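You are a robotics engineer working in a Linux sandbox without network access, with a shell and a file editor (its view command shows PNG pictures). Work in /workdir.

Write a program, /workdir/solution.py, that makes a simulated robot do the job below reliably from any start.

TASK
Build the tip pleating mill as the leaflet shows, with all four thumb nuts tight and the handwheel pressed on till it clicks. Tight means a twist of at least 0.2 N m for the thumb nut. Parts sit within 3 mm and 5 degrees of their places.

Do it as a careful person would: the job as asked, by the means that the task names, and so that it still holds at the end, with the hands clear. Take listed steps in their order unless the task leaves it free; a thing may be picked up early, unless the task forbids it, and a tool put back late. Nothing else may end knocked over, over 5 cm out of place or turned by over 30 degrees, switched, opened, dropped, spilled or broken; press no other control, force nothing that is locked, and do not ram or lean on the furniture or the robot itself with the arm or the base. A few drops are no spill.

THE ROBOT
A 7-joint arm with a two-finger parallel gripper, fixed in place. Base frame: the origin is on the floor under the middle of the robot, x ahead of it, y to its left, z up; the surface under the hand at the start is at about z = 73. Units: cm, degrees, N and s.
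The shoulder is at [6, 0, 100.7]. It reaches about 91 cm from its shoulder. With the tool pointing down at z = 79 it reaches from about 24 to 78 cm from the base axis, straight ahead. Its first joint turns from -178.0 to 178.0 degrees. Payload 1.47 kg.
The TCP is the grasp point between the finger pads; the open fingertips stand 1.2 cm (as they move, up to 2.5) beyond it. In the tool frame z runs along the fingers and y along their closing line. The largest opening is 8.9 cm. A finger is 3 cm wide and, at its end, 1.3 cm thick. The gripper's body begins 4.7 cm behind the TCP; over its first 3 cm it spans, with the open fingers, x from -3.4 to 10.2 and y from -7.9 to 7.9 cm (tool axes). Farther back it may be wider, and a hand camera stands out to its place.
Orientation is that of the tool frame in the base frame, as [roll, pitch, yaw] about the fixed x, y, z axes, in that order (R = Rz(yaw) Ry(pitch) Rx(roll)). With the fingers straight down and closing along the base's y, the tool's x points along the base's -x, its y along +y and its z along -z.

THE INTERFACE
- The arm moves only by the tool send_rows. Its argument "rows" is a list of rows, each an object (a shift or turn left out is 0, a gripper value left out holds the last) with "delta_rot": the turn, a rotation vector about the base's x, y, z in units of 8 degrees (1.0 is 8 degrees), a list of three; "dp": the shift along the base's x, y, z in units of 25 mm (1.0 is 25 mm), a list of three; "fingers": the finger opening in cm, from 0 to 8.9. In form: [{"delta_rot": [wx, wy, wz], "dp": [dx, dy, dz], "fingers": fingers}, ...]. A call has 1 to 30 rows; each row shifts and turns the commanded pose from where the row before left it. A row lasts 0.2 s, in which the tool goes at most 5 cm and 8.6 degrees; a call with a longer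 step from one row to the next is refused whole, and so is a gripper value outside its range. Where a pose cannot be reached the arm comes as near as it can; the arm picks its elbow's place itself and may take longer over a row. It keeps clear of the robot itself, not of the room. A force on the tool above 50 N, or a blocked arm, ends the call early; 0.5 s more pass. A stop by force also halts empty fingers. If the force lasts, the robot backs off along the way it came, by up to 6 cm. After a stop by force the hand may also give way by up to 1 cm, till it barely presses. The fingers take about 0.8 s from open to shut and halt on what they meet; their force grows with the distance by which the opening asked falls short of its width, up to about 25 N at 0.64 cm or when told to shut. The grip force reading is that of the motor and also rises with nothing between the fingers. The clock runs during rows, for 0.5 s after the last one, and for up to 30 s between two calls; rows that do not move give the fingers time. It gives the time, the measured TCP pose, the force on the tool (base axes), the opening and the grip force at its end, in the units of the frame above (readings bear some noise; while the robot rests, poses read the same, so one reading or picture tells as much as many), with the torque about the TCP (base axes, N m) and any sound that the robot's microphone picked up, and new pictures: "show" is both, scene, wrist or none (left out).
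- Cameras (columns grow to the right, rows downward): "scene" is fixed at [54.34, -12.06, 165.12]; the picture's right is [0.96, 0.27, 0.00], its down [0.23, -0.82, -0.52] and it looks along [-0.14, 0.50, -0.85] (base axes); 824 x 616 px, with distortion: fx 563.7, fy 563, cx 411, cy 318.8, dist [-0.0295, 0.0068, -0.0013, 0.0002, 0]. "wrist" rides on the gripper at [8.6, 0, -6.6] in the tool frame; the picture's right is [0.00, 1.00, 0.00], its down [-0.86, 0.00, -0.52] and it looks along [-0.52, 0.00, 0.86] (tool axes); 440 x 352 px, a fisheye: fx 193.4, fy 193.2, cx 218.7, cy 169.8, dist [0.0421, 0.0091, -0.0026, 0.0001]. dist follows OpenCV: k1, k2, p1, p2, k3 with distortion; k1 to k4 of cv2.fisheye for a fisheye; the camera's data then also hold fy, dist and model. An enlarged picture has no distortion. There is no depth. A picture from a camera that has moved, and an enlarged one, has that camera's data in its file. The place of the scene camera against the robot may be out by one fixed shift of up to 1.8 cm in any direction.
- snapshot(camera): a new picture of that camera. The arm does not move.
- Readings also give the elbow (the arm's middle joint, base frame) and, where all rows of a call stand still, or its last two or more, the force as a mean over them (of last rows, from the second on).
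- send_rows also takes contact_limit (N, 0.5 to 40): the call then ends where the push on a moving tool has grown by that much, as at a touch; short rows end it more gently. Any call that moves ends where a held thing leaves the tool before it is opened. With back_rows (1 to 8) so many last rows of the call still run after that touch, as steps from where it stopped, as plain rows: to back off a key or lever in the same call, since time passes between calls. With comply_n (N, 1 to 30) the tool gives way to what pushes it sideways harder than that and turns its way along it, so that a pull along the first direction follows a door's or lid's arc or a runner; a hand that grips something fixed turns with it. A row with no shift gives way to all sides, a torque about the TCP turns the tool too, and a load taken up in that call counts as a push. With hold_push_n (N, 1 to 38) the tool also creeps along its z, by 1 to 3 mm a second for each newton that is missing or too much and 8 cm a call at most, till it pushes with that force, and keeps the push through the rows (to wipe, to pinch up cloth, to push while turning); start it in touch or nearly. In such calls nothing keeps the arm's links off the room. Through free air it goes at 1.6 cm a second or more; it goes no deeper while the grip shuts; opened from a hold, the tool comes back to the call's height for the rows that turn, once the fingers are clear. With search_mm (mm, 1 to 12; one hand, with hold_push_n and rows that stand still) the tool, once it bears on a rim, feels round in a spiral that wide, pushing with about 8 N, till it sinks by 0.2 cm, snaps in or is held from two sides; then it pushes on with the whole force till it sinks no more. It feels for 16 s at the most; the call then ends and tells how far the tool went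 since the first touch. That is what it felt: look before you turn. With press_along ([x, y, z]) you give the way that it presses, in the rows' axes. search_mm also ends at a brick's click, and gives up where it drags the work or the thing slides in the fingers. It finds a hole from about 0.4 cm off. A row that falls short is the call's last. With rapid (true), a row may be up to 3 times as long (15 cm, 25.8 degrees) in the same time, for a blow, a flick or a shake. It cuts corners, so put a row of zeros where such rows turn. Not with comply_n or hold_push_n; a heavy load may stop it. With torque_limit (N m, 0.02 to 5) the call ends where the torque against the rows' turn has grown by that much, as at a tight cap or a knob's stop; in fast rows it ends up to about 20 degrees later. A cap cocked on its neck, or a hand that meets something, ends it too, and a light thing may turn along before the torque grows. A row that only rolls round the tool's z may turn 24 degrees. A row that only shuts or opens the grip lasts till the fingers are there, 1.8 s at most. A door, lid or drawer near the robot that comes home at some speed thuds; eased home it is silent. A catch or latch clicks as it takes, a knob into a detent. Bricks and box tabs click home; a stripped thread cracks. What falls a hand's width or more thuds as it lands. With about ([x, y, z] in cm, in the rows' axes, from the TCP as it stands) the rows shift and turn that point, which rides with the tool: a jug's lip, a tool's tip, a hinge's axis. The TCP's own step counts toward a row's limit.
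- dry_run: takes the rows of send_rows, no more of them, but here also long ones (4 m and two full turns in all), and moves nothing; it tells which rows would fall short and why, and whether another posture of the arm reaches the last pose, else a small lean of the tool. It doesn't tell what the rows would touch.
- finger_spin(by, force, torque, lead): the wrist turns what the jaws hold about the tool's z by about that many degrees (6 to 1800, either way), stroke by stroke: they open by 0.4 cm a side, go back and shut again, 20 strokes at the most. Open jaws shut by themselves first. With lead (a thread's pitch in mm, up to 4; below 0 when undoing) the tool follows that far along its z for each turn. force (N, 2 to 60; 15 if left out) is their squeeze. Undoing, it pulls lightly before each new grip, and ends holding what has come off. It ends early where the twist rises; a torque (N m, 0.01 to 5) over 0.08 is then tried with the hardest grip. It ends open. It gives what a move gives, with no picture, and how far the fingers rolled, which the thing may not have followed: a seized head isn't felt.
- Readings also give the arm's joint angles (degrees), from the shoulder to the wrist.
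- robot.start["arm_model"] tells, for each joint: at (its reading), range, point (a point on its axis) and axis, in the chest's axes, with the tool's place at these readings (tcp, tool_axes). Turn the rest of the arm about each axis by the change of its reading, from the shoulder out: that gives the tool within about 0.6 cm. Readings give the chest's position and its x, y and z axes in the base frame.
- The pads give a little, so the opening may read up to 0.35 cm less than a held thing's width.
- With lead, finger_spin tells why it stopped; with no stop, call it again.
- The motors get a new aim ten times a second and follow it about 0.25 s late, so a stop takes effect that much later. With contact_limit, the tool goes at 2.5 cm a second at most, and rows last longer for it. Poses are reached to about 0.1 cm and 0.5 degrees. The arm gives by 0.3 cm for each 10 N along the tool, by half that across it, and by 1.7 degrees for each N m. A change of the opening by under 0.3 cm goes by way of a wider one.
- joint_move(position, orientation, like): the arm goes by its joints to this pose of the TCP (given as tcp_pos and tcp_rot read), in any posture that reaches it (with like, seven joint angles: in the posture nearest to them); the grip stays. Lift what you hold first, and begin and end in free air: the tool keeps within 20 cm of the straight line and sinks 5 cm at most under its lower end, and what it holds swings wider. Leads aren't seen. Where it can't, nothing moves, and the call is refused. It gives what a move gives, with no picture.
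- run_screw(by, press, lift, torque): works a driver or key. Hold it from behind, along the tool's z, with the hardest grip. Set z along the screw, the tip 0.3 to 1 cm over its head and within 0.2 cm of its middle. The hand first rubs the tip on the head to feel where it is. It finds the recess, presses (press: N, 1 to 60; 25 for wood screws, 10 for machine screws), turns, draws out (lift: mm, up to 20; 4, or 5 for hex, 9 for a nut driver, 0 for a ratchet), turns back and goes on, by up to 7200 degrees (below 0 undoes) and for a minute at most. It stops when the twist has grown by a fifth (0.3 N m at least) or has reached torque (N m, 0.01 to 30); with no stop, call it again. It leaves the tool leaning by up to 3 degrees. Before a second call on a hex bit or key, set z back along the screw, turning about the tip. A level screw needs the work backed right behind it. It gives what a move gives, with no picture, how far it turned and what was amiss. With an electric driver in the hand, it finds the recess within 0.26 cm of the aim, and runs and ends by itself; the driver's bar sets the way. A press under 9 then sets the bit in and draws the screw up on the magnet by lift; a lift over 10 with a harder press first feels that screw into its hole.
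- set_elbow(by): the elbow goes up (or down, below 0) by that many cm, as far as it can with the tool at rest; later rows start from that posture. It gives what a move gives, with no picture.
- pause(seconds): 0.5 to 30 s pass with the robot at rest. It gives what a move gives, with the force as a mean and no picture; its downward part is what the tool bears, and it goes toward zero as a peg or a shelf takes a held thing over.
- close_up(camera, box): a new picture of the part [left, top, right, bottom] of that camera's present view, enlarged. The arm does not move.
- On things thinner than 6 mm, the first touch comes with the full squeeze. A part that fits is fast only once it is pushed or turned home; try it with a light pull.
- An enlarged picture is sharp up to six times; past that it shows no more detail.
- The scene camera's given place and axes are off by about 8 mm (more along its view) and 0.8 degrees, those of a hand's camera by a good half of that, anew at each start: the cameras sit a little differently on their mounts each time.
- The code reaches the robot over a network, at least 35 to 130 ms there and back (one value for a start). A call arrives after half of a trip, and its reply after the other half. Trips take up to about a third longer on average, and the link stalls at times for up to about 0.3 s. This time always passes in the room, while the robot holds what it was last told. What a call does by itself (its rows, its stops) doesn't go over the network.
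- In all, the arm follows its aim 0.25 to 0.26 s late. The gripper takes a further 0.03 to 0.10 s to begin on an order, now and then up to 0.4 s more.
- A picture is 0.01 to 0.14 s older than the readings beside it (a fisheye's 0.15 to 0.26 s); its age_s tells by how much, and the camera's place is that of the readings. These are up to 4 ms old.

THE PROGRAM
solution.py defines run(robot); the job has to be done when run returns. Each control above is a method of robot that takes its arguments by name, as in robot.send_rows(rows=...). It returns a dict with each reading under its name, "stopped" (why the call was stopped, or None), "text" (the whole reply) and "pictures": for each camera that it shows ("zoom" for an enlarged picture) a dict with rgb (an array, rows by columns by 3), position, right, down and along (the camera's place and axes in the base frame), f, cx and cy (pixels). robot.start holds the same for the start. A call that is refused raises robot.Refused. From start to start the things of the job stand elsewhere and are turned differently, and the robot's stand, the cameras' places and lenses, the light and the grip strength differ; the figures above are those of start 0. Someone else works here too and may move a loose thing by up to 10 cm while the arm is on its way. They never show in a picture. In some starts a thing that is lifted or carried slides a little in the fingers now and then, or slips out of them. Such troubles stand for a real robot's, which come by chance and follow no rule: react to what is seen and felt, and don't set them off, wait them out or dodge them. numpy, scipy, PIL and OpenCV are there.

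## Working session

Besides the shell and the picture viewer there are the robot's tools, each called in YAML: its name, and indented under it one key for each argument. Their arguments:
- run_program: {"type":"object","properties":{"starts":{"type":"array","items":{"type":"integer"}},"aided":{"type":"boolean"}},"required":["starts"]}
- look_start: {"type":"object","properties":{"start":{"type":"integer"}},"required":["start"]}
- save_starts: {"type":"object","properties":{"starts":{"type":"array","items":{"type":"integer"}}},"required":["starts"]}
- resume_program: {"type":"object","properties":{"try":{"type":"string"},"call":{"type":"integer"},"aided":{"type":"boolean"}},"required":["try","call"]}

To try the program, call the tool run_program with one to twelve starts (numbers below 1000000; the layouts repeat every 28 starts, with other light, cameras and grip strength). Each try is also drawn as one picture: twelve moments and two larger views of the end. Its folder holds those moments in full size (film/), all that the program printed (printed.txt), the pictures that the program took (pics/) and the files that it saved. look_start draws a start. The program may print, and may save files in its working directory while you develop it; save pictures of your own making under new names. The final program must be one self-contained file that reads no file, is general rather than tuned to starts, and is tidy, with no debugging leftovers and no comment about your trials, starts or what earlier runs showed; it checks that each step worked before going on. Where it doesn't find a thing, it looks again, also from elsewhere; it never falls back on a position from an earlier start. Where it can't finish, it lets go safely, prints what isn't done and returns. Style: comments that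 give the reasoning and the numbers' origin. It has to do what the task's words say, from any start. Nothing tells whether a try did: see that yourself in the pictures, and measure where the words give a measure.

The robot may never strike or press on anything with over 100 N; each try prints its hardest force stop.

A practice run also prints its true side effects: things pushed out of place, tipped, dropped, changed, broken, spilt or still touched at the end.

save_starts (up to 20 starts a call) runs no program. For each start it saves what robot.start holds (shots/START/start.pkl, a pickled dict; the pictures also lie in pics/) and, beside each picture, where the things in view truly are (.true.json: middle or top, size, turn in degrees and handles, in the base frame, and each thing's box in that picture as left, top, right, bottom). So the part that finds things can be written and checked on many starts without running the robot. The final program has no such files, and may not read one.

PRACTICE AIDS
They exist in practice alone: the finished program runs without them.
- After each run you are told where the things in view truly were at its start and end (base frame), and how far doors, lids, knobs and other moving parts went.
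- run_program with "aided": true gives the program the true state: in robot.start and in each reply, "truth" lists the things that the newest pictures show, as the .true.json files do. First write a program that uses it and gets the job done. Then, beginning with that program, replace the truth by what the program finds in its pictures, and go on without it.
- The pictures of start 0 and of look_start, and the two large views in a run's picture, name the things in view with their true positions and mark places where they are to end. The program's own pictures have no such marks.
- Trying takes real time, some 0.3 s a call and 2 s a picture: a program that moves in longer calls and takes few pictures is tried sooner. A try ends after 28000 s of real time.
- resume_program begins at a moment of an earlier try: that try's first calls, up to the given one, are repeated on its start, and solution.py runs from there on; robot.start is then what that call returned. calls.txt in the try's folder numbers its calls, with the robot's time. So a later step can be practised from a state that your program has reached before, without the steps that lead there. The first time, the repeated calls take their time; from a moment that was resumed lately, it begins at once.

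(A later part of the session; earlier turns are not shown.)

```bash
cd /workdir && cat src/30_views.py src/40_arm.py
```

```text
# ----------------------------------------------------------------------------
# Pictures, and fitting shapes to their edges
# ----------------------------------------------------------------------------
class View:
    """One picture with its camera.  `mount` is the camera's error, as a pose in its own axes."""

    def __init__(self, picture, mount=np.eye(4), hand=None):
        self.rgb = np.ascontiguousarray(picture["rgb"])
        self.height, self.width = self.rgb.shape[:2]
        axes = np.column_stack([picture["right"], picture["down"], picture["along"]])
        self.given = pose(picture["position"], Rotation.from_matrix(axes).as_matrix())
        self.f = np.array([picture["f"], picture.get("fy", picture["f"])])
        self.c = np.array([picture["cx"], picture["cy"]])
        self.dist, self.model = picture.get("dist"), picture.get("model")
        self.hand = hand        # (shape, pose) of the gripper, which hides things
        self.smooth = None
        self.set_mount(mount)

    def set_mount(self, mount):
        self.T = self.given @ mount
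        self.eye = self.T[:3, 3]

    def to_pixels(self, q):
        """Pixels of points given in the camera's axes; far outside where they can't be seen."""
        if self.model == "fisheye":
            r = np.maximum(np.hypot(q[..., 0], q[..., 1]), 1e-9)
            a = np.arctan2(r, q[..., 2])
            bent = a * np.polyval([*self.dist[::-1], 1], a * a)
            m, seen = q[..., :2] * (bent / r)[..., None], a < 1.05    # the lens' circle ends at 60 degrees
        else:
            m = q[..., :2] / np.maximum(q[..., 2:], 1e-3)
            r2 = (m * m).sum(-1)
            seen = (q[..., 2] > 0.5) & (r2 < 6)
            if self.model == "radial":
                k1, k2, p1, p2, k3 = self.dist
                x, y = m[..., 0], m[..., 1]
                seen &= r2 < 1.5
                m = m * (1 + r2 * (k1 + r2 * (k2 + r2 * k3)))[..., None] + np.stack(
                    [2 * p1 * x * y + p2 * (r2 + 2 * x * x), p1 * (r2 + 2 * y * y) + 2 * p2 * x * y], -1)
        return np.where(seen[..., None], m * self.f + self.c, -1e4)

    def project(self, points):
        return self.to_pixels((np.asarray(points, float) - self.eye) @ self.T[:3, :3])

    def inside(self, px, border=0):
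        return ((px[..., 0] >= border) & (px[..., 0] <= self.width - 1 - border)
                & (px[..., 1] >= border) & (px[..., 1] <= self.height - 1 - border))

    def hidden(self, points, screens=()):
        """Which points lie behind the gripper or one of the (shape, pose) screens."""
        out = np.zeros(len(points), bool)
        for shape, T in [*screens, *([self.hand] if self.hand else [])]:
            back = inverse(T)
            out |= shape.hides(apply(back, self.eye), apply(back, points), 0.03)
        return out

    def colours(self, px):
        if self.smooth is None:
            self.smooth = cv2.GaussianBlur(self.rgb.astype(np.float32), (0, 0), 0.7)
        px = px.astype(np.float32)
        return cv2.remap(self.smooth, px[..., 0], px[..., 1], cv2.INTER_LINEAR, borderMode=cv2.BORDER_REPLICATE)


class Edges:
    """The edges of a posed shape in one view, and the colour steps found across them."""
    KEPT = 5        # steps kept for each point

    def __init__(self, view, shape, T, reach, screens=(), step=0.3):
        self.view = view
        local, tangent = shape.edges(apply(inverse(T), view.eye), step)
        p = apply(T, local)
        px = view.project(p)
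        keep = view.inside(px, 4) & ~view.hidden(p, screens)
        self.p, self.px, tangent = p[keep], px[keep], tangent[keep] @ T[:3, :3].T
        self.count = len(self.p)
        if not self.count:
            return
        along = view.project(self.p + 0.01 * tangent) - self.px
        self.scale = view.f[0] / np.linalg.norm(self.p - view.eye, axis=1)          # pixels per cm
        # An edge that is seen end on crowds its points together; they count for less.
        self.share = np.minimum(np.linalg.norm(along, axis=1) / (0.01 * self.scale), 1)
        along = unit(along)
        self.normal = along[:, ::-1] * [1, -1]
        n = int(np.clip(reach * self.scale.mean(), 4, 50))
        across = np.arange(-n - 1, n + 2)
        grid = self.px[:, None] + across[None, :, None] * self.normal[:, None]
        profile = np.mean([view.colours(grid + s * along[:, None]) for s in (-1.5, 0, 1.5)], axis=0)
        # A step counts by its size against the brightness, so that dark faces count too.
        slope = np.linalg.norm(profile[:, 2:] - profile[:, :-2], axis=2)
        slope /= np.sqrt(profile[:, 1:-1].mean(axis=(1, 2))[:, None] + 20)
        a, b, c = slope[:, :-2], slope[:, 1:-1], slope[:, 2:]
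        peak = (b >= a) & (b > c) & (b > 0.3)
        offset = across[2:-2] + np.where(peak, (a - c) / np.minimum(2 * (a - 2 * b + c), -1e-6), 0)
        strength = np.where(peak, b / (b + 1.5), 0)
        best = np.argsort(-strength * np.exp(-(offset / n) ** 2), axis=1)[:, :self.KEPT]
        self.offset, self.strength = np.take_along_axis(offset, best, 1), np.take_along_axis(strength, best, 1)

    def rates(self, moves):
        """How fast each point crosses its edge (pixels) with each of the small moves."""
        return np.column_stack([((self.view.project(self.p + 1e-3 * apply(m, self.p)) - self.px)
                                 * self.normal).sum(1) * 1e3 for m in moves])

    def support(self, spread=0.05):
        """0 to 1: how well the edges lie on steps of the picture."""
        sigma = np.maximum(spread * self.scale, 1.0)
        near = (self.strength * np.exp(-0.5 * (self.offset / sigma[:, None]) ** 2)).max(1)
        return float(np.average(near, weights=self.share))


def settle_edges(edges, rates, wide, narrow, stiffness, at=0.0):
    """The amounts of some small moves that bring edges onto their steps.

    Each point is drawn to the steps near it, and `near` shrinks from wide to
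    narrow (cm).  stiffness holds each amount toward -at.
    """
    J = np.vstack(rates)
    offset, strength, scale, share = (np.concatenate([getattr(e, k) for e in edges])
                                      for k in ("offset", "strength", "scale", "share"))
    x = np.zeros(J.shape[1])
    for spread in np.geomspace(wide, narrow, 14):
        sigma = np.maximum(spread * scale, 0.9)
        gap = offset - (J @ x)[:, None]
        w = strength * np.exp(-0.5 * (gap / sigma[:, None]) ** 2)
        total = w.sum(1)
        pull, weight = (w * gap).sum(1) / (total + 1e-9), share * total / (total + 0.3) / sigma ** 2
        x += np.linalg.solve(J.T @ (J * weight[:, None]) + np.diag(stiffness), J.T @ (weight * pull) - stiffness * (x + at))
    return x


def slide(direction):
    """The small move of one cm along a direction."""
    return pose(direction, np.zeros((3, 3)))


def swing(axis, about):
    """The small move of one radian about an axis through a point."""
    W = np.cross(np.eye(3), axis)
    return pose(-W @ about, W)


def moved(T, moves, amounts):
    m = sum(a * m for a, m in zip(amounts, moves))
    R = cv2.Rodrigues(np.array([m[2, 1], m[0, 2], m[1, 0]]))[0]
    return pose(T[:3, 3] + apply(m, T[:3, 3]), R @ T[:3, :3])


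# ----------------------------------------------------------------------------
# The arm
# ----------------------------------------------------------------------------
def pointing_down(azimuth):
    """The tool's axes with the fingers down and the camera toward that bearing."""
    x = heading(azimuth)
    return np.column_stack([x, np.cross(-EZ, x), -EZ])


class Arm:
    """Sends poses as rows, keeps track of the commanded pose, and takes pictures."""
    ROW_CM, ROW_DEGREES = 2.5, 8.0      # the rows' units

    def __init__(self, robot):
        self.robot = robot
        self.mount = np.eye(4)          # the hand camera's mounting error, once it is known
        self.note(robot.start)
        self.aim = self.tool.copy()
        model = robot.start["arm_model"]
        shoulder, _, _, elbow, _, wrist, flange = np.array(model["point"])
        self.shoulder = shoulder + robot.start["chest position"]
        self.stretch = np.linalg.norm(elbow - shoulder) + np.linalg.norm(wrist - elbow)
        z = np.array(model["axis"][6])
        self.hand_length = (np.array(model["tcp"]) - wrist) @ z
        self.wrist_offset = np.linalg.norm(np.cross(flange - wrist, z))

    def note(self, reply):
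        self.reply = reply
        self.tool = pose(reply["tcp_pos"], Rotation.from_euler("xyz", reply["tcp_rot"], degrees=True).as_matrix())
        self.opening = reply["opening"]
        self.force = np.array(reply.get("mean force", reply["contact_force"]))

    def wrist(self, T):
        """Where the forearm ends at a pose of the tool (or at many)."""
        z = T[..., :3, 2]
        flange = T[..., :3, 3] - self.hand_length * z
        back = self.shoulder - flange
        return flange + self.wrist_offset * unit(back - (back * z).sum(-1, keepdims=True) * z)

    def slack(self, T):
        """By how much the arm could stretch further at a pose; below 0 it is out of reach."""
        return self.stretch - np.linalg.norm(self.wrist(T) - self.shoulder, axis=-1)

    def spin(self, T):
        """The angle of the last joint at a pose: 0 with the camera on the side away from the robot."""
        x, y, outward = T[..., :3, 0], T[..., :3, 1], (self.wrist(T) - self.shoulder) * [1, 1, 0]
        return np.degrees(np.arctan2((outward * y).sum(-1), (outward * x).sum(-1)))

    def unfold(self, T):
        """A pose as bearing, radius and height from the shoulder, lean (2), and spin of the last joint."""
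        d = T[:3, 3] - self.shoulder
        R = turn(EZ, -bearing(d)) @ T[:3, :3]
        lean = unit(np.cross(-EZ, R[:, 2])) * angle_between(-EZ, R[:, 2])
        upright = Rotation.from_rotvec(-lean, degrees=True).as_matrix() @ R
        return np.array([bearing(d), np.hypot(d[0], d[1]), d[2], lean[0], lean[1], bearing(upright[:, 0])])

    def fold(self, q):
        R = turn(EZ, q[0]) @ Rotation.from_rotvec([q[3], q[4], 0], degrees=True).as_matrix() @ pointing_down(q[5])
        return pose(self.shoulder + q[1] * heading(q[0]) + q[2] * EZ, R)

    def drawn_in(self, T, spare=0.7):
        """The pose, brought toward the shoulder as far as it takes to reach it."""
        inward = -unit((T[:3, 3] - self.shoulder) * [1, 1, 0])
        for _ in range(4):
            T = shifted(T, inward * max(0.0, spare - self.slack(T)))
        return T

    def line(self, a, b, step=3.5):
        """Poses on the way from a to b that keep 33 cm from the robot's axis and never turn the
        last joint through its stop."""
        qa, qb = self.unfold(a), self.unfold(b)
        last_joint = -self.reply["joint angles"][6]
        qa[5] = last_joint + wrap(qa[5] - last_joint)
        d = qb - qa
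        angle = abs(wrap(d[0]) + d[5]) + np.hypot(d[3], d[4]) + np.radians(abs(wrap(d[0]))) * np.hypot(qa[3], qa[4])
        n = int(np.ceil(max(np.linalg.norm(b[:3, 3] - a[:3, 3]) / step, angle / 7.0, 1)))
        poses = []
        for t in np.linspace(0, 1, n + 1):
            p, q = (1 - t) * a[:3, 3] + t * b[:3, 3] - self.shoulder, qa + t * d
            q[:2] = bearing(p), max(np.hypot(p[0], p[1]), min(33, qa[1], qb[1]))
            poses.append(self.fold(q))
        return poses

    @staticmethod
    def straight(a, b, step=3.5, degrees=7.5):
        w = turn_vector(b[:3, :3] @ a[:3, :3].T)
        n = int(np.ceil(max(np.linalg.norm(b[:3, 3] - a[:3, 3]) / step, np.linalg.norm(w) / degrees, 1)))
        return [pose(a[:3, 3] + t * (b[:3, 3] - a[:3, 3]),
                     Rotation.from_rotvec(t * w, degrees=True).as_matrix() @ a[:3, :3])
                for t in np.arange(1, n + 1) / n]

    def rows(self, poses):
        rows, last = [], self.aim
        for T in poses:
            w = turn_vector(T[:3, :3] @ last[:3, :3].T)
            rows.append({"dp": ((T[:3, 3] - last[:3, 3]) / self.ROW_CM).tolist(),
                         "delta_rot": (w / self.ROW_DEGREES).tolist()})
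            last = T
        return rows

    def follow(self, poses, fingers=None, rest=0, **options):
        """Go through the poses.  Returns why the arm stopped on the way, or None."""
        # A row may go 5 cm and 8.6 degrees at most.
        poses = poses[:1] + [T for a, b in zip(poses, poses[1:]) for T in self.straight(a, b, 4.8, 8.4)] + poses[-1:] * rest
        while poses:
            poses = self.straight(self.aim, poses[0], 4.8, 8.4) + poses[1:]
            part, poses = poses[:30], poses[30:]
            rows = self.rows(part)
            if fingers is not None:
                rows[0]["fingers"] = float(fingers)
            self.note(self.robot.send_rows(rows=rows, **options))
            self.track(part[-1])
            if self.reply["stopped"]:
                return self.reply["stopped"]
        return None

    def track(self, wanted):
        """Update the commanded pose.  The arm scatters about it by 0.04 cm and 0.15 degrees,
        so a reading near it only nudges it; after a stop the reading is all there is."""
        off, w = self.tool[:3, 3] - wanted[:3, 3], turn_vector(self.tool[:3, :3] @ wanted[:3, :3].T)
        near = not self.reply["stopped"] and np.linalg.norm(off) < 0.3
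        self.aim = pose(wanted[:3, 3] + (0.3 if near else 1) * off,
                        Rotation.from_rotvec(w * (0.2 if near and np.linalg.norm(w) < 0.8 else 1),
                                             degrees=True).as_matrix() @ wanted[:3, :3])

    def is_at(self, T):
        return np.linalg.norm(self.tool[:3, 3] - T[:3, 3]) < 0.3 and angle_apart(self.tool, T) < 2

    def heard(self, sound):
        return any(line.startswith("heard") and sound in line for line in self.reply["text"].splitlines())

    def move(self, T, step=3.5, **options):
        return self.follow(self.straight(self.aim, T, step), **options)

    def grip(self, opening):
        self.note(self.robot.send_rows(rows=[{"fingers": float(opening)}]))
        return self.opening

    def feel_for_hole(self, way, force):
        """Bear along a way and feel round for 0.4 cm till the held thing sinks in."""
        self.note(self.robot.send_rows(rows=[{}] * 5, hold_push_n=force, search_mm=4, press_along=way.tolist()))
        # The arm has given way to the force that is left: 0.03 cm a newton along the tool, half of it across.
        R = self.tool[:3, :3]
        self.aim = shifted(self.tool, -R @ ([0.015, 0.015, 0.03] * (self.force @ R)))

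    def spin_fingers(self, **arguments):
        self.note(self.robot.finger_spin(**arguments))
        self.aim = self.tool.copy()

    def raise_elbow(self):
        """The elbow wanders sideways as the hand turns; the reckoning of reach and room takes it to be on top."""
        outward = unit((self.wrist(self.tool) - self.shoulder) * [1, 1, 0])
        if abs(np.cross(outward, self.reply["elbow"] - self.shoulder)[2]) > 10:
            self.note(self.robot.set_elbow(by=20))

    def wait(self, seconds=0.6):
        self.note(self.robot.pause(seconds=seconds))

    def view(self, picture):
        tool = View(picture).given @ inverse(CAMERA)
        view = View(picture, self.mount, (hand_screen(self.opening), tool))
        view.tool = tool
        return view

    def look(self):
        """The hand camera's whole picture."""
        return self.view(self.robot.snapshot(camera="wrist")["pictures"]["wrist"])

    def look_at(self, points, margin=5):
        """An enlarged picture of the hand camera round some points; None if they are out of view."""
        lens = View(self.robot.start["pictures"]["wrist"])
        px = lens.to_pixels(apply(inverse(self.tool @ CAMERA @ self.mount), points))
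        px = px[lens.inside(px, 2)]
        if len(px) < 0.5 * len(points):
            return None
        mid, half = (px.min(0) + px.max(0)) / 2, np.maximum((px.max(0) - px.min(0)) / 2 + margin, 30)
        box = np.concatenate([np.maximum(mid - half, 0), np.minimum(mid + half, [lens.width, lens.height])])
        return self.view(self.robot.close_up(camera="wrist", box=box.tolist())["pictures"]["zoom"])
```

```bash
cd /workdir && cat src/50_finding.py src/55_bench.py
```

```text
# ----------------------------------------------------------------------------
# Finding things by colour and outline
# ----------------------------------------------------------------------------
class Chart:
    """A square grid on the bench."""

    def __init__(self, centre, half, cell):
        self.cell, self.n = cell, int(2 * half / cell)
        self.corner = np.array(centre, float) - [half, half, 0]
        self.points = self.point(np.dstack(np.meshgrid(np.arange(self.n), np.arange(self.n))))

    def point(self, index):
        index = np.asarray(index, float)
        return self.corner + self.cell * np.concatenate([index, np.zeros_like(index[..., :1])], -1)

    def index(self, points):
        return (points[..., :2] - self.corner[:2]) / self.cell

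    def read(self, layer, points):
        i = np.clip(np.rint(self.index(points)).astype(int), 0, self.n - 1)
        return layer[i[..., 1], i[..., 0]]

    def disc(self, radius):
        return cv2.getStructuringElement(cv2.MORPH_ELLIPSE, (2 * int(round(radius / self.cell)) + 1,) * 2)


def blurred(layer, sigma):
    """A wide Gaussian blur, done at a coarser scale for speed."""
    k = max(1, int(sigma / 3))
    small = cv2.resize(layer.astype(np.float32), None, fx=1 / k, fy=1 / k, interpolation=cv2.INTER_AREA)
    return cv2.resize(cv2.GaussianBlur(small, (0, 0), sigma / k), layer.shape[1::-1])


class TopView:
    """A picture laid flat on the chart, its colours taken against those of the bench's wood.

    A tint is (log R/G, log G/B, log G).  Less the wood's tint nearby, it hardly
    changes with the light or the camera's colour cast.
    """

    def __init__(self, view, chart):
        self.view, self.chart = view, chart
        px, sight = view.project(chart.points), view.eye - chart.points
        behind_hand = view.hidden(chart.points[::4, ::4].reshape(-1, 3)).reshape(px[::4, ::4].shape[:2])
        behind_hand = cv2.resize(cv2.dilate(behind_hand.astype(np.uint8), np.ones((3, 3))), px.shape[1::-1])
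        self.seen = view.inside(px, 2) & (behind_hand == 0) & (unit(sight)[..., 2] > 0.3)
        rgb = view.colours(px)
        log = np.log(rgb + 6)
        tint = np.dstack([log[..., 0] - log[..., 1], log[..., 1] - log[..., 2], log[..., 1]])
        self.tint = tint - self.wood_tint(tint)
        # In a patch of sun the wood's red is clipped; it is still yellower than anything white.
        sunlit = self.seen & (rgb[..., 0] > 248) & (self.tint[..., 0] < 0.05) & (np.abs(self.tint[..., 1]) < 0.11)
        self.wood = np.maximum(self.like(WOOD_TINT), sunlit)

    def wood_tint(self, tint):
        """The wood is the commonest bright warm tint; it is then followed across light and shade."""
        warm = self.seen & (tint[..., 0] > -0.02) & (tint[..., 1] > 0.12) & (tint[..., 2] > 4.4)
        if not warm.any():
            return np.array([0.17, 0.27, 5.1])
        counts, a, b = np.histogram2d(*tint[warm][:, :2].T, bins=40, range=[(-0.1, 0.5), (0.1, 0.7)])
        i, j = np.unravel_index(cv2.GaussianBlur(counts, (0, 0), 1.5).argmax(), counts.shape)
        wood = warm & (np.abs(tint[..., :2] - [a[i], b[j]]).max(-1) < 0.05)
        usual = np.median(tint[wood if wood.any() else warm], axis=0).astype(np.float32)
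        local = usual
        for sigma in (10, 5):
            wood = self.seen & (np.abs(tint - local) < [0.06, 0.07, 0.4]).all(-1)
            total = blurred(tint * wood[..., None], sigma / self.chart.cell) + 0.02 * local
            local = total / (blurred(wood, sigma / self.chart.cell)[..., None] + 0.02)
        return local

    def like(self, ranges):
        """0 to 1: how well each cell's tint lies in the ranges."""
        lo, hi = np.array(ranges, np.float32).T
        inside = np.minimum(self.tint - lo, hi - self.tint) / np.float32([0.06, 0.08, 0.25])
        return np.clip(inside.min(-1) + 0.5, 0, 1) * self.seen

    def outline(self, shape, T, first=(0, 0), size=None):
        """The cells that a posed shape covers in this view."""
        mask, eye = np.zeros((size or self.chart.n,) * 2, np.uint8), self.view.eye
        for corners in shape.hulls:
            d = apply(T, corners) - eye
            far = (eye[2] - self.chart.corner[2]) / np.maximum(-d[:, 2:], 1.0)
            cells = self.chart.index(eye + d * far) - first
            cv2.fillConvexPoly(mask, cv2.convexHull(np.rint(cells * 16).astype(np.int32)), 1, shift=4)
        return mask

    def cover(self, things):
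        mask = np.zeros_like(self.seen)
        for shape, T in things:
            mask |= self.outline(shape, T) > 0
        return mask


class Search:
    """Looks for one kind of thing in a top view, leaving out the cells that known things cover."""

    def __init__(self, top, kind, covered=False, ground=False):
        self.top, self.kind, self.chart = top, kind, top.chart
        self.open = (top.seen & ~np.asarray(covered)).astype(np.float32)
        self.like = top.like(kind.tint) * self.open * (1 - top.wood)
        self.ground = np.maximum(top.wood, ground) * self.open
        self.rim = self.chart.disc(0.5 + 0.1 * kind.shape.size)

    def spots(self, where, most):
        """Places in `where` (a mask) that are rich in the thing's colour and poor in it further out."""
        sigma = 0.4 * self.kind.shape.size / self.chart.cell
        rich = (blurred(self.like, sigma) - blurred(self.like, 2 * sigma)) * where
        rich *= np.minimum(3 * blurred(self.ground, 2 * sigma) / (blurred(self.open, 2 * sigma) + 0.01), 1)
        out = []
        while len(out) < most and rich.max() > 0.03:
            i, j = np.unravel_index(rich.argmax(), rich.shape)
            out.append(self.chart.point((j, i)))
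            cv2.circle(rich, (int(j), int(i)), int(2 * sigma), 0, -1)
        return out

    def match(self, poses, reach):
        """Each of the poses, shifted by up to `reach` to where it matches best: (score, pose).

        The score is 1 where the outline is filled with the thing's colour and has bare ground round it.
        """
        shape, chart, eye = self.kind.shape, self.chart, self.top.view.eye
        sight = apply(poses[0], shape.mid) - eye
        middle = chart.index(eye + sight * (chart.corner[2] - eye[2]) / sight[2])
        half = int((shape.size * min(np.linalg.norm(sight) / -sight[2], 1.6) * 1.15 + 1.2) / chart.cell)
        play, first = int(np.ceil(reach / chart.cell)), np.rint(middle).astype(int) - half
        size = (fft.next_fast_len(2 * (half + play) + 1, real=True),) * 2
        cut = np.float32([[1, 0, play - first[0]], [0, 1, play - first[1]]])
        like, opened, ground = fft.rfft2([cv2.warpAffine(m, cut, size, flags=cv2.INTER_NEAREST)
                                          for m in (self.like, self.open, self.ground)])
        bodies = np.array([self.top.outline(shape, T, first, 2 * half + 1) for T in poses])
        rims = np.array([cv2.dilate(body, self.rim) - body for body in bodies])
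        bodies, rims = (np.conj(fft.rfft2(np.float32(m / (m.sum((1, 2), keepdims=True) + 1)), size)) for m in (bodies, rims))
        filled, in_view, spilt, rim_in_view, bare = (
            fft.irfft2(layer * masks, size)[:, :2 * play + 1, :2 * play + 1]
            for layer, masks in ((like, bodies), (opened, bodies), (like, rims), (opened, rims), (ground, rims)))
        score = filled / np.maximum(in_view, 0.5) - spilt / np.maximum(rim_in_view, 0.3)
        score *= np.minimum((bare + 0.03) / (0.4 * rim_in_view + 0.03), 1) * (0.8 + 0.2 * in_view)
        nearer = sight[2] / (chart.corner[2] - eye[2])      # a raised thing shifts less than its image
        out = []
        for T, scores in zip(poses, score):
            i, j = np.unravel_index(scores.argmax(), scores.shape)
            out.append((float(scores[i, j]), shifted(T, np.array([j - play, i - play, 0]) * chart.cell * nearer)))
        return out

    def match_at(self, spot, rest, level):
        """The good matches near a spot, the best first: in a resting posture at that level, at any yaw."""
        shape, eye = self.kind.shape, self.top.view.eye
        height = level + apply(rest, shape.mid)[2]
        middle = eye + (spot - eye) * (height - eye[2]) / (spot[2] - eye[2])
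        # Turning about the vertical brings it back to the same look this many times.
        repeats = sum((rest @ S @ inverse(rest))[2, 2] > 0.99 for S in self.kind.alike)
        poses = [pose(middle, turn(EZ, yaw) @ rest[:3, :3]) @ pose(-shape.mid) for yaw in range(0, 360 // repeats, 10)]
        matches = self.match(poses, 0.6 * shape.size)
        score = np.array([m[0] for m in matches])
        peak = (score >= np.roll(score, 1)) & (score >= np.roll(score, -1)) & (score > score.max() - 0.15)
        return [matches[i] for i in np.argsort(-score) if peak[i]][:4]


def flat_moves(T):
    return [slide(EX), slide(EY), swing(EZ, T[:3, 3])]


def fit(views, shape, T, wide, moves=flat_moves, stiffness=1.0, screens=()):
    """Fit a shape to the edges in some views, from up to `wide` cm off.  Returns its pose and support."""
    at = 0.0
    for spread in (wide, wide / 3, 0.04):
        edges = [Edges(v, shape, T, 3 * spread, screens, max(0.15, shape.size / 40)) for v in views if v]
        edges = [e for e in edges if e.count >= 8]
        if not edges:
            return T, 0.0
        ways = moves(T)
        x = settle_edges(edges, [e.rates(ways) for e in edges], spread, spread / 2, np.ones(len(ways)) * stiffness, at)
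        T, at = moved(T, ways, x), at + x
    return T, float(np.average([e.support() for e in edges], weights=[e.count for e in edges]))


def best_fit(views, shape, poses, wide, moves=flat_moves, screens=()):
    """Of the fits from several poses, the one that accounts for the most edge; the first if they are even."""
    def evidence(T, support):
        return (support - 0.25) * sum(e.share.sum() for e in (Edges(v, shape, T, 0.1, screens) for v in views if v) if e.count)

    fits = [fit(views, shape, T, wide, moves, screens=screens) for T in poses]
    return fits[np.argmax([evidence(*f) * (1.03 if f is fits[0] else 1) for f in fits])]


# ----------------------------------------------------------------------------
# What is known of the bench
# ----------------------------------------------------------------------------
def find_base(view, shoulder):
    """The base's pose in one picture, or None."""
    chart = Chart((*shoulder[:2], BENCH_HEIGHT), 100, 0.5)
    search = Search(TopView(view, chart), BASE)
    radius = np.linalg.norm((chart.points - shoulder)[..., :2], axis=-1)
    spots = search.spots((radius > 28) & (radius < 85), 4)
    matches = [search.match_at(spot, BASE.rests[0], BENCH_HEIGHT)[0] for spot in spots]
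    for score, T in sorted(matches, key=lambda m: -m[0]):
        if score > 0.5:
            # The outline is nearly the same both ways round; the edges of posts and fence are not.
            T, support = max((fit([view], BASE.shape, T @ flat_pose(0, 0, 0, yaw), 1.0) for yaw in (0, 180)),
                             key=lambda f: f[1])
            if support > 0.3:
                return T
    return None


class Part:
    """One part.  T is its pose (None while it isn't known), good to `doubt` cm."""

    def __init__(self, kind):
        self.kind, self.shape = kind, kind.shape
        self.T, self.doubt = None, np.inf
        self.last_seen = None       # where to look first
        self.set_aside = 0          # how often it was put down to be gripped anew
        self.fell = False           # it may then lie any way up
        self.held = self.placed = False

    @property
    def loose(self):
        return self.T is not None and not self.held and not self.placed

    @property
    def middle(self):
        return apply(self.T, self.shape.mid)

    def lose(self):
        if self.T is not None:
            self.last_seen = self.middle
        self.T, self.doubt, self.held, self.placed = None, np.inf, False, False


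class Bench:
    def __init__(self, base, shoulder):
        self.base, self.board, self.board_doubt = base, None, np.inf
        self.height = base[2, 3]
        self.parts = [Part(kind) for kind, _ in STEPS]
        self.chart = Chart(base[:3, 3], 64, 0.25)
        self.radius = np.linalg.norm((self.chart.points - shoulder)[..., :2], axis=-1)
        x, y, _ = np.moveaxis(apply(inverse(base), self.chart.points), -1, 0)
        # The kit's stretch of the bench; other kits with like parts lie 65 cm and more to either side.
        self.zone = (np.abs(x) < 57) & (y > -25) & (self.radius < 92)
        self.behind = y > 0
        self.wood = np.zeros_like(self.zone)            # cells that were seen bare
        self.hidden = np.zeros_like(self.zone)          # cells that were seen covered by a known thing
        self.surface = self.room_behind = self.room_on_wood = None

    def things(self, but=None):
        """(shape, pose) of all known things that stand on the bench or the base."""
        fixed = [(BASE.shape, self.base)] + ([] if self.board is None else [(BOARD.shape, self.board)])
        return fixed + [(p.shape, p.T) for p in self.parts if p.T is not None and not p.held and p is not but]

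    def level(self, point):
        """The height of the surface at a point: the base's plate, the board or the bench."""
        for plate, T in ((BASE.shape.solids[0], self.base), (BOARD.shape.solids[0], self.board)):
            if T is not None and (np.abs(apply(inverse(T), point) - plate.mid) < plate.half)[:2].all():
                return self.height + 2 * plate.half[2]
        return self.height

    def survey(self, view, fixed_camera=False):
        """Take in a wide picture: check the known parts, look for the missing ones, note bare bench.

        The fixed camera's place is less sure and the arm may stand in its view, so it only adds.
        """
        top = TopView(view, self.chart)

        def doubt(point):
            return 1.0 if fixed_camera else 0.05 + (np.linalg.norm(point - view.eye) / 70) ** 2

        self.find_board(top, doubt)
        covers = {p: top.outline(p.shape, p.T) > 0 for p in self.parts if p.T is not None and not p.held}
        base = top.outline(BASE.shape, self.base) > 0
        board = np.zeros_like(base) if self.board is None else top.outline(BOARD.shape, self.board) > 0
        self.note_wood(top, base | board, fixed_camera)
        uprights = top.cover([(UPRIGHTS, self.base)])

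        def search_for(part):
            # A part on the base's plate shows against it, unless it has the plate's own grey.
            on_plate = part.fell and part.kind not in (NUT, STEEL)
            covered = np.any([uprights if on_plate else base] + [c for p, c in covers.items() if p is not part], axis=0)
            return Search(top, part.kind, covered, board | base)

        for part in self.parts:
            if part.loose and not fixed_camera and doubt(part.middle) < 0.5:
                self.check(part, search_for(part), covers.pop(part), doubt(part.middle))
                if part.T is not None:
                    covers[part] = top.outline(part.shape, part.T) > 0
        # Parts of a telling colour go first, so that they can't be taken for others.
        for kind in (WHEEL, GUIDE, TRAY, BLUE, STEEL, BRASS, WHITE, BROWN, NUT):
            missing = [p for p in self.parts if p.kind is kind and p.T is None]
            if missing:
                for part, T in zip(missing, self.find(missing, search_for(max(missing, key=lambda p: p.fell)))):
                    part.T = T
                    part.doubt = doubt(part.middle)
                    covers[part] = top.outline(part.shape, part.T) > 0
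        self.note_room(top, np.any([base, board, *covers.values()], axis=0))

    def find_board(self, top, doubt):
        if self.board is None:
            search = Search(top, BOARD, top.outline(BASE.shape, self.base) > 0)
            search.like = np.max([search.like] + [top.like(k.tint) * search.open for k in (STEEL, BRASS, WHEEL)], axis=0)
            matches = [search.match_at(spot, BOARD.rests[0], self.height)[0] for spot in search.spots(self.zone, 4)]
            starts = [T for score, T in sorted(matches, key=lambda m: -m[0]) if score > 0.6]
        else:
            starts = [self.board] if doubt(self.board[:3, 3]) < self.board_doubt else []
        for T in starts:
            if top.view.inside(top.view.project(apply(T, BOARD.shape.corners))).mean() > 0.7:
                T, support = fit([top.view], BOARD.shape, T, 0.7, screens=[(BASE.shape, self.base)])
                if support > 0.35:
                    self.board, self.board_doubt = T, doubt(T[:3, 3])
                    return

    def check(self, part, search, cover, doubt):
        """Is the part still where it was?  Sharpen its pose if this picture tells more."""
        if not cover.any() or search.open[cover].mean() < 0.7:
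            return
        play = min(part.doubt, 1.0)
        poses = [moved(part.T, [swing(EZ, part.middle)], [np.radians(a * play)]) for a in (0, -8, 8)]
        score, T = max(search.match(poses, 0.3 + 1.5 * play + doubt), key=lambda m: m[0])
        if score < 0.25:
            part.lose()
            return
        shifted_by = np.linalg.norm(T[:3, 3] - part.T[:3, 3])
        if doubt < part.doubt or shifted_by > 0.3 + doubt:
            T, support = fit([search.top.view], part.shape, T, 0.4, screens=self.things(part))
            if support > 0.25:
                part.T, part.doubt = T, doubt

    def find(self, missing, search):
        """The poses of the sightings of some like parts, the best first."""
        kind, sightings, found = search.kind, [], []
        for spot in search.spots(self.zone & self.surface, len(missing) + 3):
            for rest in kind.rests[:None if any(p.fell for p in missing) else 1]:
                matches = search.match_at(spot, rest, self.height)
                level = self.level(apply(matches[0][1], kind.shape.mid))
                for score, T in matches if level == self.height else search.match_at(spot, rest, level):
                    if score > 0.35:
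                        T, support = fit([search.top.view], kind.shape, T, 0.4, screens=self.things())
                        if score + 2 * support > 1.42 and self.chart.read(self.surface, apply(T, kind.shape.mid)):
                            sightings.append((score + 2 * support, T))
        for _, T in sorted(sightings, key=lambda s: -s[0]):
            if all(kind.shape.distance(apply(inverse(U) @ T, kind.shape.mid)) > 0.7 for U in found):
                found.append(T)
        return found

    def note_wood(self, top, fixtures, fixed_camera):
        """The bench's surface is where wood was seen, with the gaps closed that the kit leaves in it."""
        near = fixed_camera | (np.linalg.norm(self.chart.points - top.view.eye, axis=-1) < 65)
        self.wood |= cv2.erode(((top.wood > 0.5) & near).astype(np.uint8), self.chart.disc(0.5)) > 0
        self.hidden |= fixtures & top.seen
        self.surface = self.signed_distance(self.signed_distance(self.wood | self.hidden) > 6) > 5

    def note_room(self, top, known):
        """Whatever behind the base was never seen bare may be the leaflet or a carton: the hand keeps off it."""
        self.hidden |= known & top.seen
        unknown = cv2.morphologyEx((~self.wood & ~self.hidden).astype(np.uint8), cv2.MORPH_OPEN, self.chart.disc(2.5))
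        self.room_on_wood = self.signed_distance(unknown > 0)
        self.room_behind = self.signed_distance((unknown > 0) & self.behind)

    def signed_distance(self, mask):
        out, inside = (cv2.distanceTransform(m.astype(np.uint8), cv2.DIST_L2, 3) for m in (~mask, mask))
        return (out - inside) * self.chart.cell

    def relief(self, margin, but=None):
        """A chart of how high things stand above the bench, each widened by the margin."""
        heights = np.zeros(self.zone.shape, np.float32)
        solids = [apply(T, corners) for shape, T in self.things(but) for corners in shape.hulls]
        for corners in sorted(solids, key=lambda c: c[:, 2].max()):
            cells = np.rint(self.chart.index(corners)).astype(np.int32)
            cv2.fillConvexPoly(heights, cv2.convexHull(cells), float(corners[:, 2].max() - self.height))
        # The cartons are 15 cm tall; the leaflet leans back and is 27 cm tall.
        unknown = np.where(self.room_behind < 1, np.clip(15 - 2 * self.room_behind, 15, 27), 0)
        return np.maximum(cv2.dilate(heights, self.chart.disc(margin)), unknown)

    def free_spots(self, part, most=3):
        """Bare places near a part where the hand can stand upright over it."""
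        room = np.minimum(self.signed_distance(self.relief(0, part) > 0), self.room_on_wood) - part.shape.size
        cost = (np.linalg.norm(self.chart.points - part.middle, axis=-1) / 10 + np.maximum(7 - room, 0)
                + np.maximum(np.abs(self.radius - 54) - 8, 0) / 2 + np.maximum(12 - self.room_behind, 0) / 2)
        cost[(room < 1.5) | ~self.zone | ~self.wood | (self.radius > 68)] = np.inf
        spots = []
        while len(spots) < most and np.isfinite(cost.min()):
            i, j = np.unravel_index(cost.argmin(), cost.shape)
            spots.append(self.chart.point((j, i)))
            cost[np.linalg.norm(self.chart.points - spots[-1], axis=-1) < 8] = np.inf
        return spots
```

```bash
cd /workdir && cat src/60_planning.py src/65_looking.py
```

```text
# ----------------------------------------------------------------------------
# Choosing grasps and ways
# ----------------------------------------------------------------------------
PICK_PLAY, RELEASE_PLAY = 1.3, 0.8      # how much wider than a part the fingers open
TOOL_STANCES = np.array([pose(R=pointing_down(azimuth) @ turn(EY, lean))
                         for azimuth in range(0, 360, 30) for lean in range(-60, 61, 15)])


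@functools.lru_cache(None)
def grasps(kind):
    """All grasps of a kind of part: the tool's poses in the part's axes, the widths and the costs.

    The hand may lean about the closing line and hold the part off the pads' middle; that lets
    a leaning hand pinch a low part with the corners of its pads.
    """
    out = []
    for pinch in kind.pinches:
        for side, lean, aside, depth in itertools.product(SIDES, range(0, 360, 15), (0, -0.45, 0.45, -0.9, 0.9), pinch.depths):
            y = side * np.eye(3)[pinch.axis]
            z = turn(y, lean) @ np.eye(3)[pinch.axis - 1]
            x = np.cross(y, z)
            tcp = pinch.middle - aside * x + (depth - tip_length(pinch.width)) * z
            out.append((pose(tcp, np.column_stack([x, y, z])), pinch.width,
                        pinch.cost + abs(aside) + 1.5 * (pinch.depths[0] - depth)))
    return [np.array(column) for column in zip(*out)]


class Plan:
    """Grip a part with the tool at `pick`; let go of it when it has the pose `goal`."""

    def __init__(self, pick, width, goal, cost, final):
        self.pick, self.width, self.goal, self.cost, self.final = pick, width, goal, cost, final


class Planner:
    """Plans for one part among the things as they are known now."""
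    MOST_LEAN = 62          # beyond this the hand's body meets the bench, and the reach grows no more
    MOST_SPIN = 160         # the last joint ends at 175 degrees

    def __init__(self, arm, bench, part):
        self.arm, self.bench, self.part, self.kind = arm, bench, part, part.kind
        self.cloud = np.vstack([apply(T, shape.skin(0.3)) for shape, T in bench.things(part)])
        self.cloud = self.cloud[self.cloud[:, 2] > bench.height + 0.1].astype(np.float32)

    def comfort(self, tools, width, fair_lean=25):
        """What each tool pose costs for its lean, its reach and its nearness to the bench and to
        unknown things; infinite where it can't be taken."""
        arm, bench = self.arm, self.bench
        lean = np.degrees(np.arccos(np.clip(-tools[:, 2, 2], -1, 1)))
        slack, spin = arm.slack(tools), np.abs(arm.spin(tools))
        inward = -(tools[:, :3, 2] * unit((tools[:, :3, 3] - arm.shoulder) * [1, 1, 0])).sum(1)
        cost = (lean / fair_lean) ** 2 + 0.6 * np.maximum(2.5 - slack, 0) + np.maximum(spin - 130, 0) / 20 + 4 * np.maximum(inward, 0)
        ok = (lean < self.MOST_LEAN) & (slack > 0.3) & (spin < self.MOST_SPIN) & (np.abs(tools[:, 2, 1]) < 0.72)
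        corners = hand_shape(width, PICK_PLAY).corners @ tools[ok, :3, :3].transpose(0, 2, 1) + tools[ok, None, :3, 3]
        above = corners[..., 2] - bench.height
        room = bench.chart.read(bench.room_behind, corners) + np.maximum(above - 15, 0)
        cost[ok] += np.where(above.min(1) < 0.2, np.inf, 2 * np.maximum(1.5 - room.min(1), 0))
        return np.where(ok, cost, np.inf)

    def crowding(self, tool, width, play, own):
        """What a tool pose costs for the least gap between the things (the part itself at pose `own`)
        and the forearm or the hand, with the hand's way in along its z."""
        cloud = np.vstack([self.cloud, apply(own, self.part.shape.skin(0.3))])
        wrist = self.arm.wrist(tool)
        tall, along = cloud[cloud[:, 2] > wrist[2] - 9] - wrist, unit(self.arm.shoulder - wrist)
        if (np.linalg.norm(tall - np.outer(np.maximum(tall @ along, 0), along), axis=1) < 7).any():
            return np.inf
        q = apply(inverse(tool), cloud)
        q = q[(np.abs(q - [3, 0, -13]) < [9.5, 9.7, 16.5]).all(1)]
        gap = 0.8
        for box in hand_shape(width, play).all:
            d = q - box.mid
            gap = np.max([np.abs(d[:, 0]) - box.half[0], np.abs(d[:, 1]) - box.half[1], d[:, 2] - box.half[2]], axis=0).min(initial=gap)
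            if gap < 0.12:
                return np.inf
        return 4 * (0.8 - gap) ** 2 / 0.8

    def picks(self, most=1500):
        """Ways to grip the part where it lies, about in the order of their cost: (cost, tool pose, width)."""
        G, widths, costs = grasps(self.kind)
        tools = (self.part.T @ self.kind.alike[:, None] @ G).reshape(-1, 4, 4)
        widths, costs = np.tile(widths, len(self.kind.alike)), np.tile(costs, len(self.kind.alike))
        # Turns that leave the part as it was give the same tool pose more than once.
        keep = np.unique(np.round(np.column_stack([tools[:, :3].reshape(-1, 12), widths]), 3) + 0.0, axis=0, return_index=True)[1]
        tools, widths, costs = tools[keep], widths[keep], costs[keep]
        for width in set(widths):
            costs[widths == width] += self.comfort(tools[widths == width], width)
        costs += angle_apart(tools, self.arm.tool) / 200
        return [(costs[i], tools[i], widths[i]) for i in np.argsort(costs)[:most] if np.isfinite(costs[i])]

    def best_place(self, pick, width, goals, costs, limit, final):
        """The cheapest of some poses to bring the part to, if gripped at `pick`: (cost, pose)."""
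        tools = goals @ inverse(self.part.T) @ pick
        # A part goes in best with the tool upright; a nut only so, as it is spun about the tool's z.
        fair_lean = 50 if not final else 1 if self.kind is NUT else 12
        costs = costs + self.comfort(tools, width, fair_lean) + angle_apart(tools, pick) / 300
        best = (limit, None)
        for i in np.argsort(costs)[:8]:
            if costs[i] < best[0]:
                cost = costs[i] + self.crowding(tools[i], width, RELEASE_PLAY, goals[i])
                if cost < best[0]:
                    best = (cost, goals[i])
        return best

    def best_plan(self, picks, places, least, final, limit):
        """The cheapest plan under a limit.  places(pick, width) gives poses and their costs, which are `least` or more."""
        best = None
        for cost, pick, width in picks:
            if cost + least >= limit:
                break
            place_cost, goal = self.best_place(pick, width, *places(pick, width), limit - cost, final)
            if goal is not None:
                cost += place_cost + self.crowding(pick, width, PICK_PLAY, self.part.T)
                if cost < limit:
                    best, limit = Plan(pick, width, goal, cost, final), cost - 0.05
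        return best

    def asides(self, pick, width, spots, goal, worth):
        """Poses in which a grasp can set the part down at some spots, and their costs.  It may be let go
        on an edge, to tip into the rest that is wanted, or up to 1.2 cm high where the fingers would
        meet the bench first.  `worth` has a cost for each rest."""
        kind, shape = self.kind, self.part.shape
        poses = TOOL_STANCES @ inverse(pick) @ self.part.T
        rest, tilt = kind.nearest_rest(poses)
        keep = tilt < kind.sway[rest] + 3
        poses, costs = poses[keep], (worth[rest] + tilt / 20)[keep]
        costs += angle_apart(poses[:, None], goal @ kind.alike).min(1) / 120
        poses[:, :2, 3] = -poses[:, :2, :3] @ shape.mid
        poses[:, 2, 3] = -(poses[:, 2, :3] @ shape.corners.T).min(1)
        heights = (poses @ inverse(self.part.T) @ pick)[:, 2]
        fall = np.maximum(0.25 - heights[:, 3] - (heights[:, :3] @ hand_shape(width, PICK_PLAY).corners.T).min(1), 0)
        poses[:, 2, 3] += fall
        costs += np.where(fall < 1.2, 2 * (fall > 0) + 5 * fall, np.inf)
        return (np.concatenate([pose(spot) @ poses for spot in spots]),
                np.concatenate([costs + 0.5 * k for k in range(len(spots))]))

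    def plan(self, goal):
        """Straight to the goal if one grasp suits both ends; else to a free place, to be gripped anew."""
        part, picks, goals = self.part, self.picks(), goal @ self.kind.alike
        direct = self.best_plan(picks, lambda *_: (goals, 0.0), 0.0, True, 30)
        spots, rest = self.bench.free_spots(part), self.kind.nearest_rest(part.T)[0]
        if not spots or direct and (direct.cost < 6 or part.set_aside and rest == 0):
            return direct
        # The nearer its rest to the one in the mill, the better; round parts may roll.  Moving it
        # without turning it over pays only once.
        worth = 12.0 * np.arange(len(self.kind.rests)) + (10 if self.kind in (STEEL, BRASS, WHEEL) else 4)
        worth[rest] += 15 * (part.set_aside + (rest > 0))
        return self.best_plan(picks, lambda *grasp: self.asides(*grasp, spots, goal, worth), worth.min(), False,
                              direct.cost if direct else 100) or direct


def way_over(arm, bench, goal, load=None):
    """Poses from here to the goal, raised so that the hand and its load (points in the tool's axes)
    pass 2.5 cm from everything.  It stays low where it can, so that nothing has far to fall."""
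    poses = arm.line(arm.aim, goal)
    points = np.vstack([hand_shape(round(arm.opening, 1)).skin(2.0), *([] if load is None else [load])])
    relief = bench.height + bench.relief(2.5) + 2.5
    lifts = np.array([max(0, (bench.chart.read(relief, p) - p[:, 2]).max()) for p in (apply(T, points) for T in poses)])
    if not lifts.any():
        return [arm.drawn_in(T, 0.3) for T in poses]
    # Rise a row early, come down a row late, and leave no dip between two obstacles.
    z = np.array([T[2, 3] for T in poses]) + maximum_filter1d(lifts, 3)
    z = np.minimum(np.maximum.accumulate(z), np.maximum.accumulate(z[::-1])[::-1])
    rows = np.arange(len(z))
    z = (z - 3.0 * np.abs(rows[:, None] - rows)).max(1)
    raised = [arm.drawn_in(shifted(T, (height - T[2, 3]) * EZ), 0.3) for T, height in zip(poses, z)]
    return arm.straight(arm.aim, raised[0]) + raised + raised[-1:] + arm.straight(raised[-1], goal)


# ----------------------------------------------------------------------------
# Looking round
# ----------------------------------------------------------------------------
class Unfinished(Exception):
    """The job can't go on."""


def six_moves(T):
    return [slide(T[:3, i]) for i in range(3)] + [swing(T[:3, i], T[:3, 3]) for i in range(3)]


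def free_height_moves(T):
    return flat_moves(T) + [slide(EZ)]


def viewpoint(arm, target, distance, spin, lean=(0, 0)):
    """A tool pose from which the hand camera sees a point, 16 degrees off the tool's z and so clear of the fingers."""
    R = arm.fold([bearing(target - arm.shoulder), 0, 0, *lean, spin])[:3, :3]
    eye = target - distance * R @ turn(EY, -16) @ EZ
    return arm.drawn_in(pose(eye - R @ CAMERA[:3, 3], R))


def calibrate(views, base):
    """Fit the base's pose and the hand camera's mounting error to views from several sides.

    The error turns with the hand and the base doesn't, which tells them apart.
    Returns both, and the least support among the views.
    """
    mount, at = np.eye(4), np.zeros(10)
    # Expected errors: any for the base, 0.3 cm for the bench's height, 0.5 cm and 0.6 degrees for the mount.
    stiffness = 1 / np.array([3, 3, 0.1, 0.3] + [0.5] * 3 + [0.01] * 3) ** 2
    for spread in (1.0, 0.6, 0.3, 0.15, 0.08, 0.04, 0.04):
        for view in views:
            view.set_mount(mount)
        edges = [e for e in (Edges(v, BASE.shape, base, 3 * spread) for v in views) if e.count >= 8]
        if len(edges) < 3:
            return base, mount, 0.0
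        moves = free_height_moves(base)
        rates = [np.hstack([e.rates(moves), -e.rates(six_moves(e.view.T))]) for e in edges]
        x = settle_edges(edges, rates, spread, spread / 2, stiffness, at)
        base, mount, at = moved(base, moves, x[:4]), mount @ moved(np.eye(4), six_moves(np.eye(4)), x[4:]), at + x
    return base, mount, min(e.support() for e in edges)


def lookalikes(kind, T, any_rest=False):
    """The poses that T may have been mistaken for from afar: the other way round, off by a rib or
    a rim, or on another side."""
    shape, poses = kind.shape, [T]
    core = shape.mid * [kind is not STEEL, 1, 1]        # the steel roller's body lies off its middle
    level, yaw = apply(T, shape.corners)[:, 2].min(), bearing(T[:3, np.abs(T[2, :3]).argmin()])
    for rest, quarter in itertools.product(kind.rests[:None if any_rest else 1], range(4)):
        U = pose((*apply(T, core)[:2], level + apply(rest, core)[2]), turn(EZ, yaw + 90 * quarter) @ rest[:3, :3]) @ pose(-core)
        overlaps = shape.distance(apply(inverse(T) @ U, shape.corners)).mean() < 1.2
        if overlaps and all(angle_apart(U, V @ kind.alike).min() > 20 for V in poses):
            poses.append(U)
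    offsets = {STEEL: (0, -0.5, 0.5, -1, 1), BRASS: (0, -0.5, 0.5, -1, 1), WHEEL: (0, -0.5, 0.5)}.get(kind, (0,))
    return [U @ pose(x * EX) for U in poses for x in offsets if not x or abs(U[2, 0]) < 0.5]


class Lookout:
    """Finds the base, calibrates the hand camera on it, and keeps the picture of the bench up to date."""

    def __init__(self, arm):
        self.arm, self.robot = arm, arm.robot
        self.bench = None
        self.scene_mount = None

    def go(self, T, **options):
        """Take the empty hand to a pose over everything.  False if it didn't get there."""
        arm = self.arm
        poses = way_over(arm, self.bench, T) if self.bench else [arm.drawn_in(P) for P in arm.line(arm.aim, T)]
        stopped = arm.follow(poses, rest=2, **options)
        arm.raise_elbow()
        return not stopped and arm.is_at(T)

    def begin(self):
        for base in self.sightings_of_base():
            if base is not None and self.measure_base(base):
                self.seek(self.bench.parts, 4)
                return
        raise Unfinished("the mill's base is not to be made out")

    def sightings_of_base(self):
        """Rough poses of the base: from the fixed camera, then from a sweep with the hand camera."""
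        arm = self.arm
        start = bearing(arm.tool[:3, 3] - arm.shoulder)
        yield find_base(View(self.robot.start["pictures"]["scene"]), arm.shoulder)
        for offset in (0, -35, 35, -70, 70, -105):
            target = (arm.shoulder + 52 * heading(start + offset)) * [1, 1, 0] + BENCH_HEIGHT * EZ
            self.go(viewpoint(arm, target, 45, 90), fingers=WIDEST)
            yield find_base(arm.look(), arm.shoulder)

    def measure_base(self, base):
        """Look at the base from several sides, and take in the bench round it.  False if it isn't there."""
        arm, wide, close = self.arm, [], []
        first = 1 if arm.spin(arm.tool) > 0 else -1
        # Spins of 110 degrees either way show the mount's error across the tool, leans its error along it.
        for spin, lean in ((110 * first, (25, 0)), (0, (0, -28)), (-110 * first, (-25, 0)), (-20 * first, (0, 10)),
                           (60 * first, (0, 0)), (140 * first, (0, 0))):
            self.go(viewpoint(arm, apply(base, 4 * EZ), 33, spin, lean), fingers=WIDEST)
            wide.append(arm.look())
            seen = None if close else find_base(wide[-1], arm.shoulder)
            base = base if seen is None else seen
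            close.append(arm.look_at(apply(base, BASE.shape.corners), 15) or wide[-1])
            if len(close) >= 4:
                fitted, mount, support = max((calibrate(close, base @ flat_pose(0, 0, 0, yaw)) for yaw in (0, 180)),
                                             key=lambda c: c[2])
                if support > 0.35:
                    break
        else:
            return False
        # The chamfers make the base look 0.1 cm lower than it is, so the task's figure stands if it is near.
        if abs(fitted[2, 3] - BENCH_HEIGHT) < 0.35:
            fitted[2, 3] = BENCH_HEIGHT
        arm.mount, self.bench = mount, Bench(fitted, arm.shoulder)
        self.survey_scene()
        for view in wide:
            view.set_mount(mount)
            self.bench.survey(view)
        return True

    def survey_scene(self):
        """Take in the fixed camera's picture, moved so that the base is where the hand camera found it."""
        first = self.scene_mount is None
        view = View((self.robot.start if first else self.robot.snapshot(camera="scene"))["pictures"]["scene"])
        if first:
            seen = find_base(view, self.arm.shoulder)
            agrees = seen is not None and np.abs(seen - self.bench.base).max() < 8 and angle_apart(seen, self.bench.base) < 8
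            self.scene_mount = inverse(view.T) @ self.bench.base @ inverse(seen) @ view.T if agrees else np.eye(4)
        view.set_mount(self.scene_mount)
        self.bench.survey(view, fixed_camera=True)

    def look_down_on(self, target, distance=24, spin=None):
        """Bring the hand camera over a point; the hand leans out to far ones."""
        arm = self.arm
        spin = np.clip(arm.spin(arm.tool), -120, 120) if spin is None else spin
        lean = np.clip(2 * (np.hypot(*(target - arm.shoulder)[:2]) - 62), 0, 35)
        self.go(viewpoint(arm, target, distance, spin, (0, -lean)), fingers=WIDEST)

    def seek(self, parts, most=99, enough=all):
        """Look from one place after another till the parts are found."""
        arm, bench = self.arm, self.bench
        places = [(p.last_seen, 26, None) for p in parts if p.T is None and p.last_seen is not None]
        places += [(P, 24, 0 if abs(arm.spin(arm.tool)) > 50 else 100) for P, _, _ in places]
        places += [(apply(bench.base, (x, y, 0)), 38, spin) for spin in (-70, 70)
                   for x, y in ((-28, 4), (28, 4), (0, 10), (-14, -8), (14, -8), (-45, 12), (45, 12))]
        for k, (target, distance, spin) in enumerate(places[:most]):
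            if enough(p.T is not None for p in parts):
                return
            self.look_down_on(target, distance, spin)
            bench.survey(arm.look())
            if k % 3 == 0 and not enough(p.T is not None for p in parts):
                self.survey_scene()

    def examine(self, part):
        """Look round from where the hand is, then closely at the part.  False if it isn't there."""
        arm, bench, expected = self.arm, self.bench, part.middle
        bench.survey(arm.look())
        if part.T is None or np.linalg.norm(part.middle - expected) > 3:
            return False
        poses = lookalikes(part.kind, part.T, part.fell)
        view = arm.look_at(np.vstack([apply(T, part.shape.corners) for T in poses]), 8)
        if view is None:
            return False
        moves = flat_moves if bench.level(part.middle) == bench.height else free_height_moves
        T, support = best_fit([view], part.shape, poses, 0.3, moves, bench.things(part))
        if support < 0.25:
            part.lose()
            part.fell = True
            return False
        part.T, part.doubt = T, 0.03
        return True

    def confirm(self, part):
        """Look whether a part that was just let go has stayed at its pose; if not, note where it is."""
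        arm, bench, goal, views = self.arm, self.bench, part.T, []
        poses = lookalikes(part.kind, goal)
        for _ in range(2):
            if views:
                self.look_down_on(part.middle, 20, -np.sign(arm.spin(arm.tool)) * 60)
            views.append(arm.look_at(np.vstack([apply(T, part.shape.corners) for T in poses]), 8))
            T, support = best_fit(views, part.shape, poses, 0.2, free_height_moves, bench.things(part))
            if support > 0.35 and part.shape.apart(T, goal) < 0.3:
                return True
        if support > 0.35:
            part.T = T
        else:
            part.lose()
            part.fell = True
        return False
```

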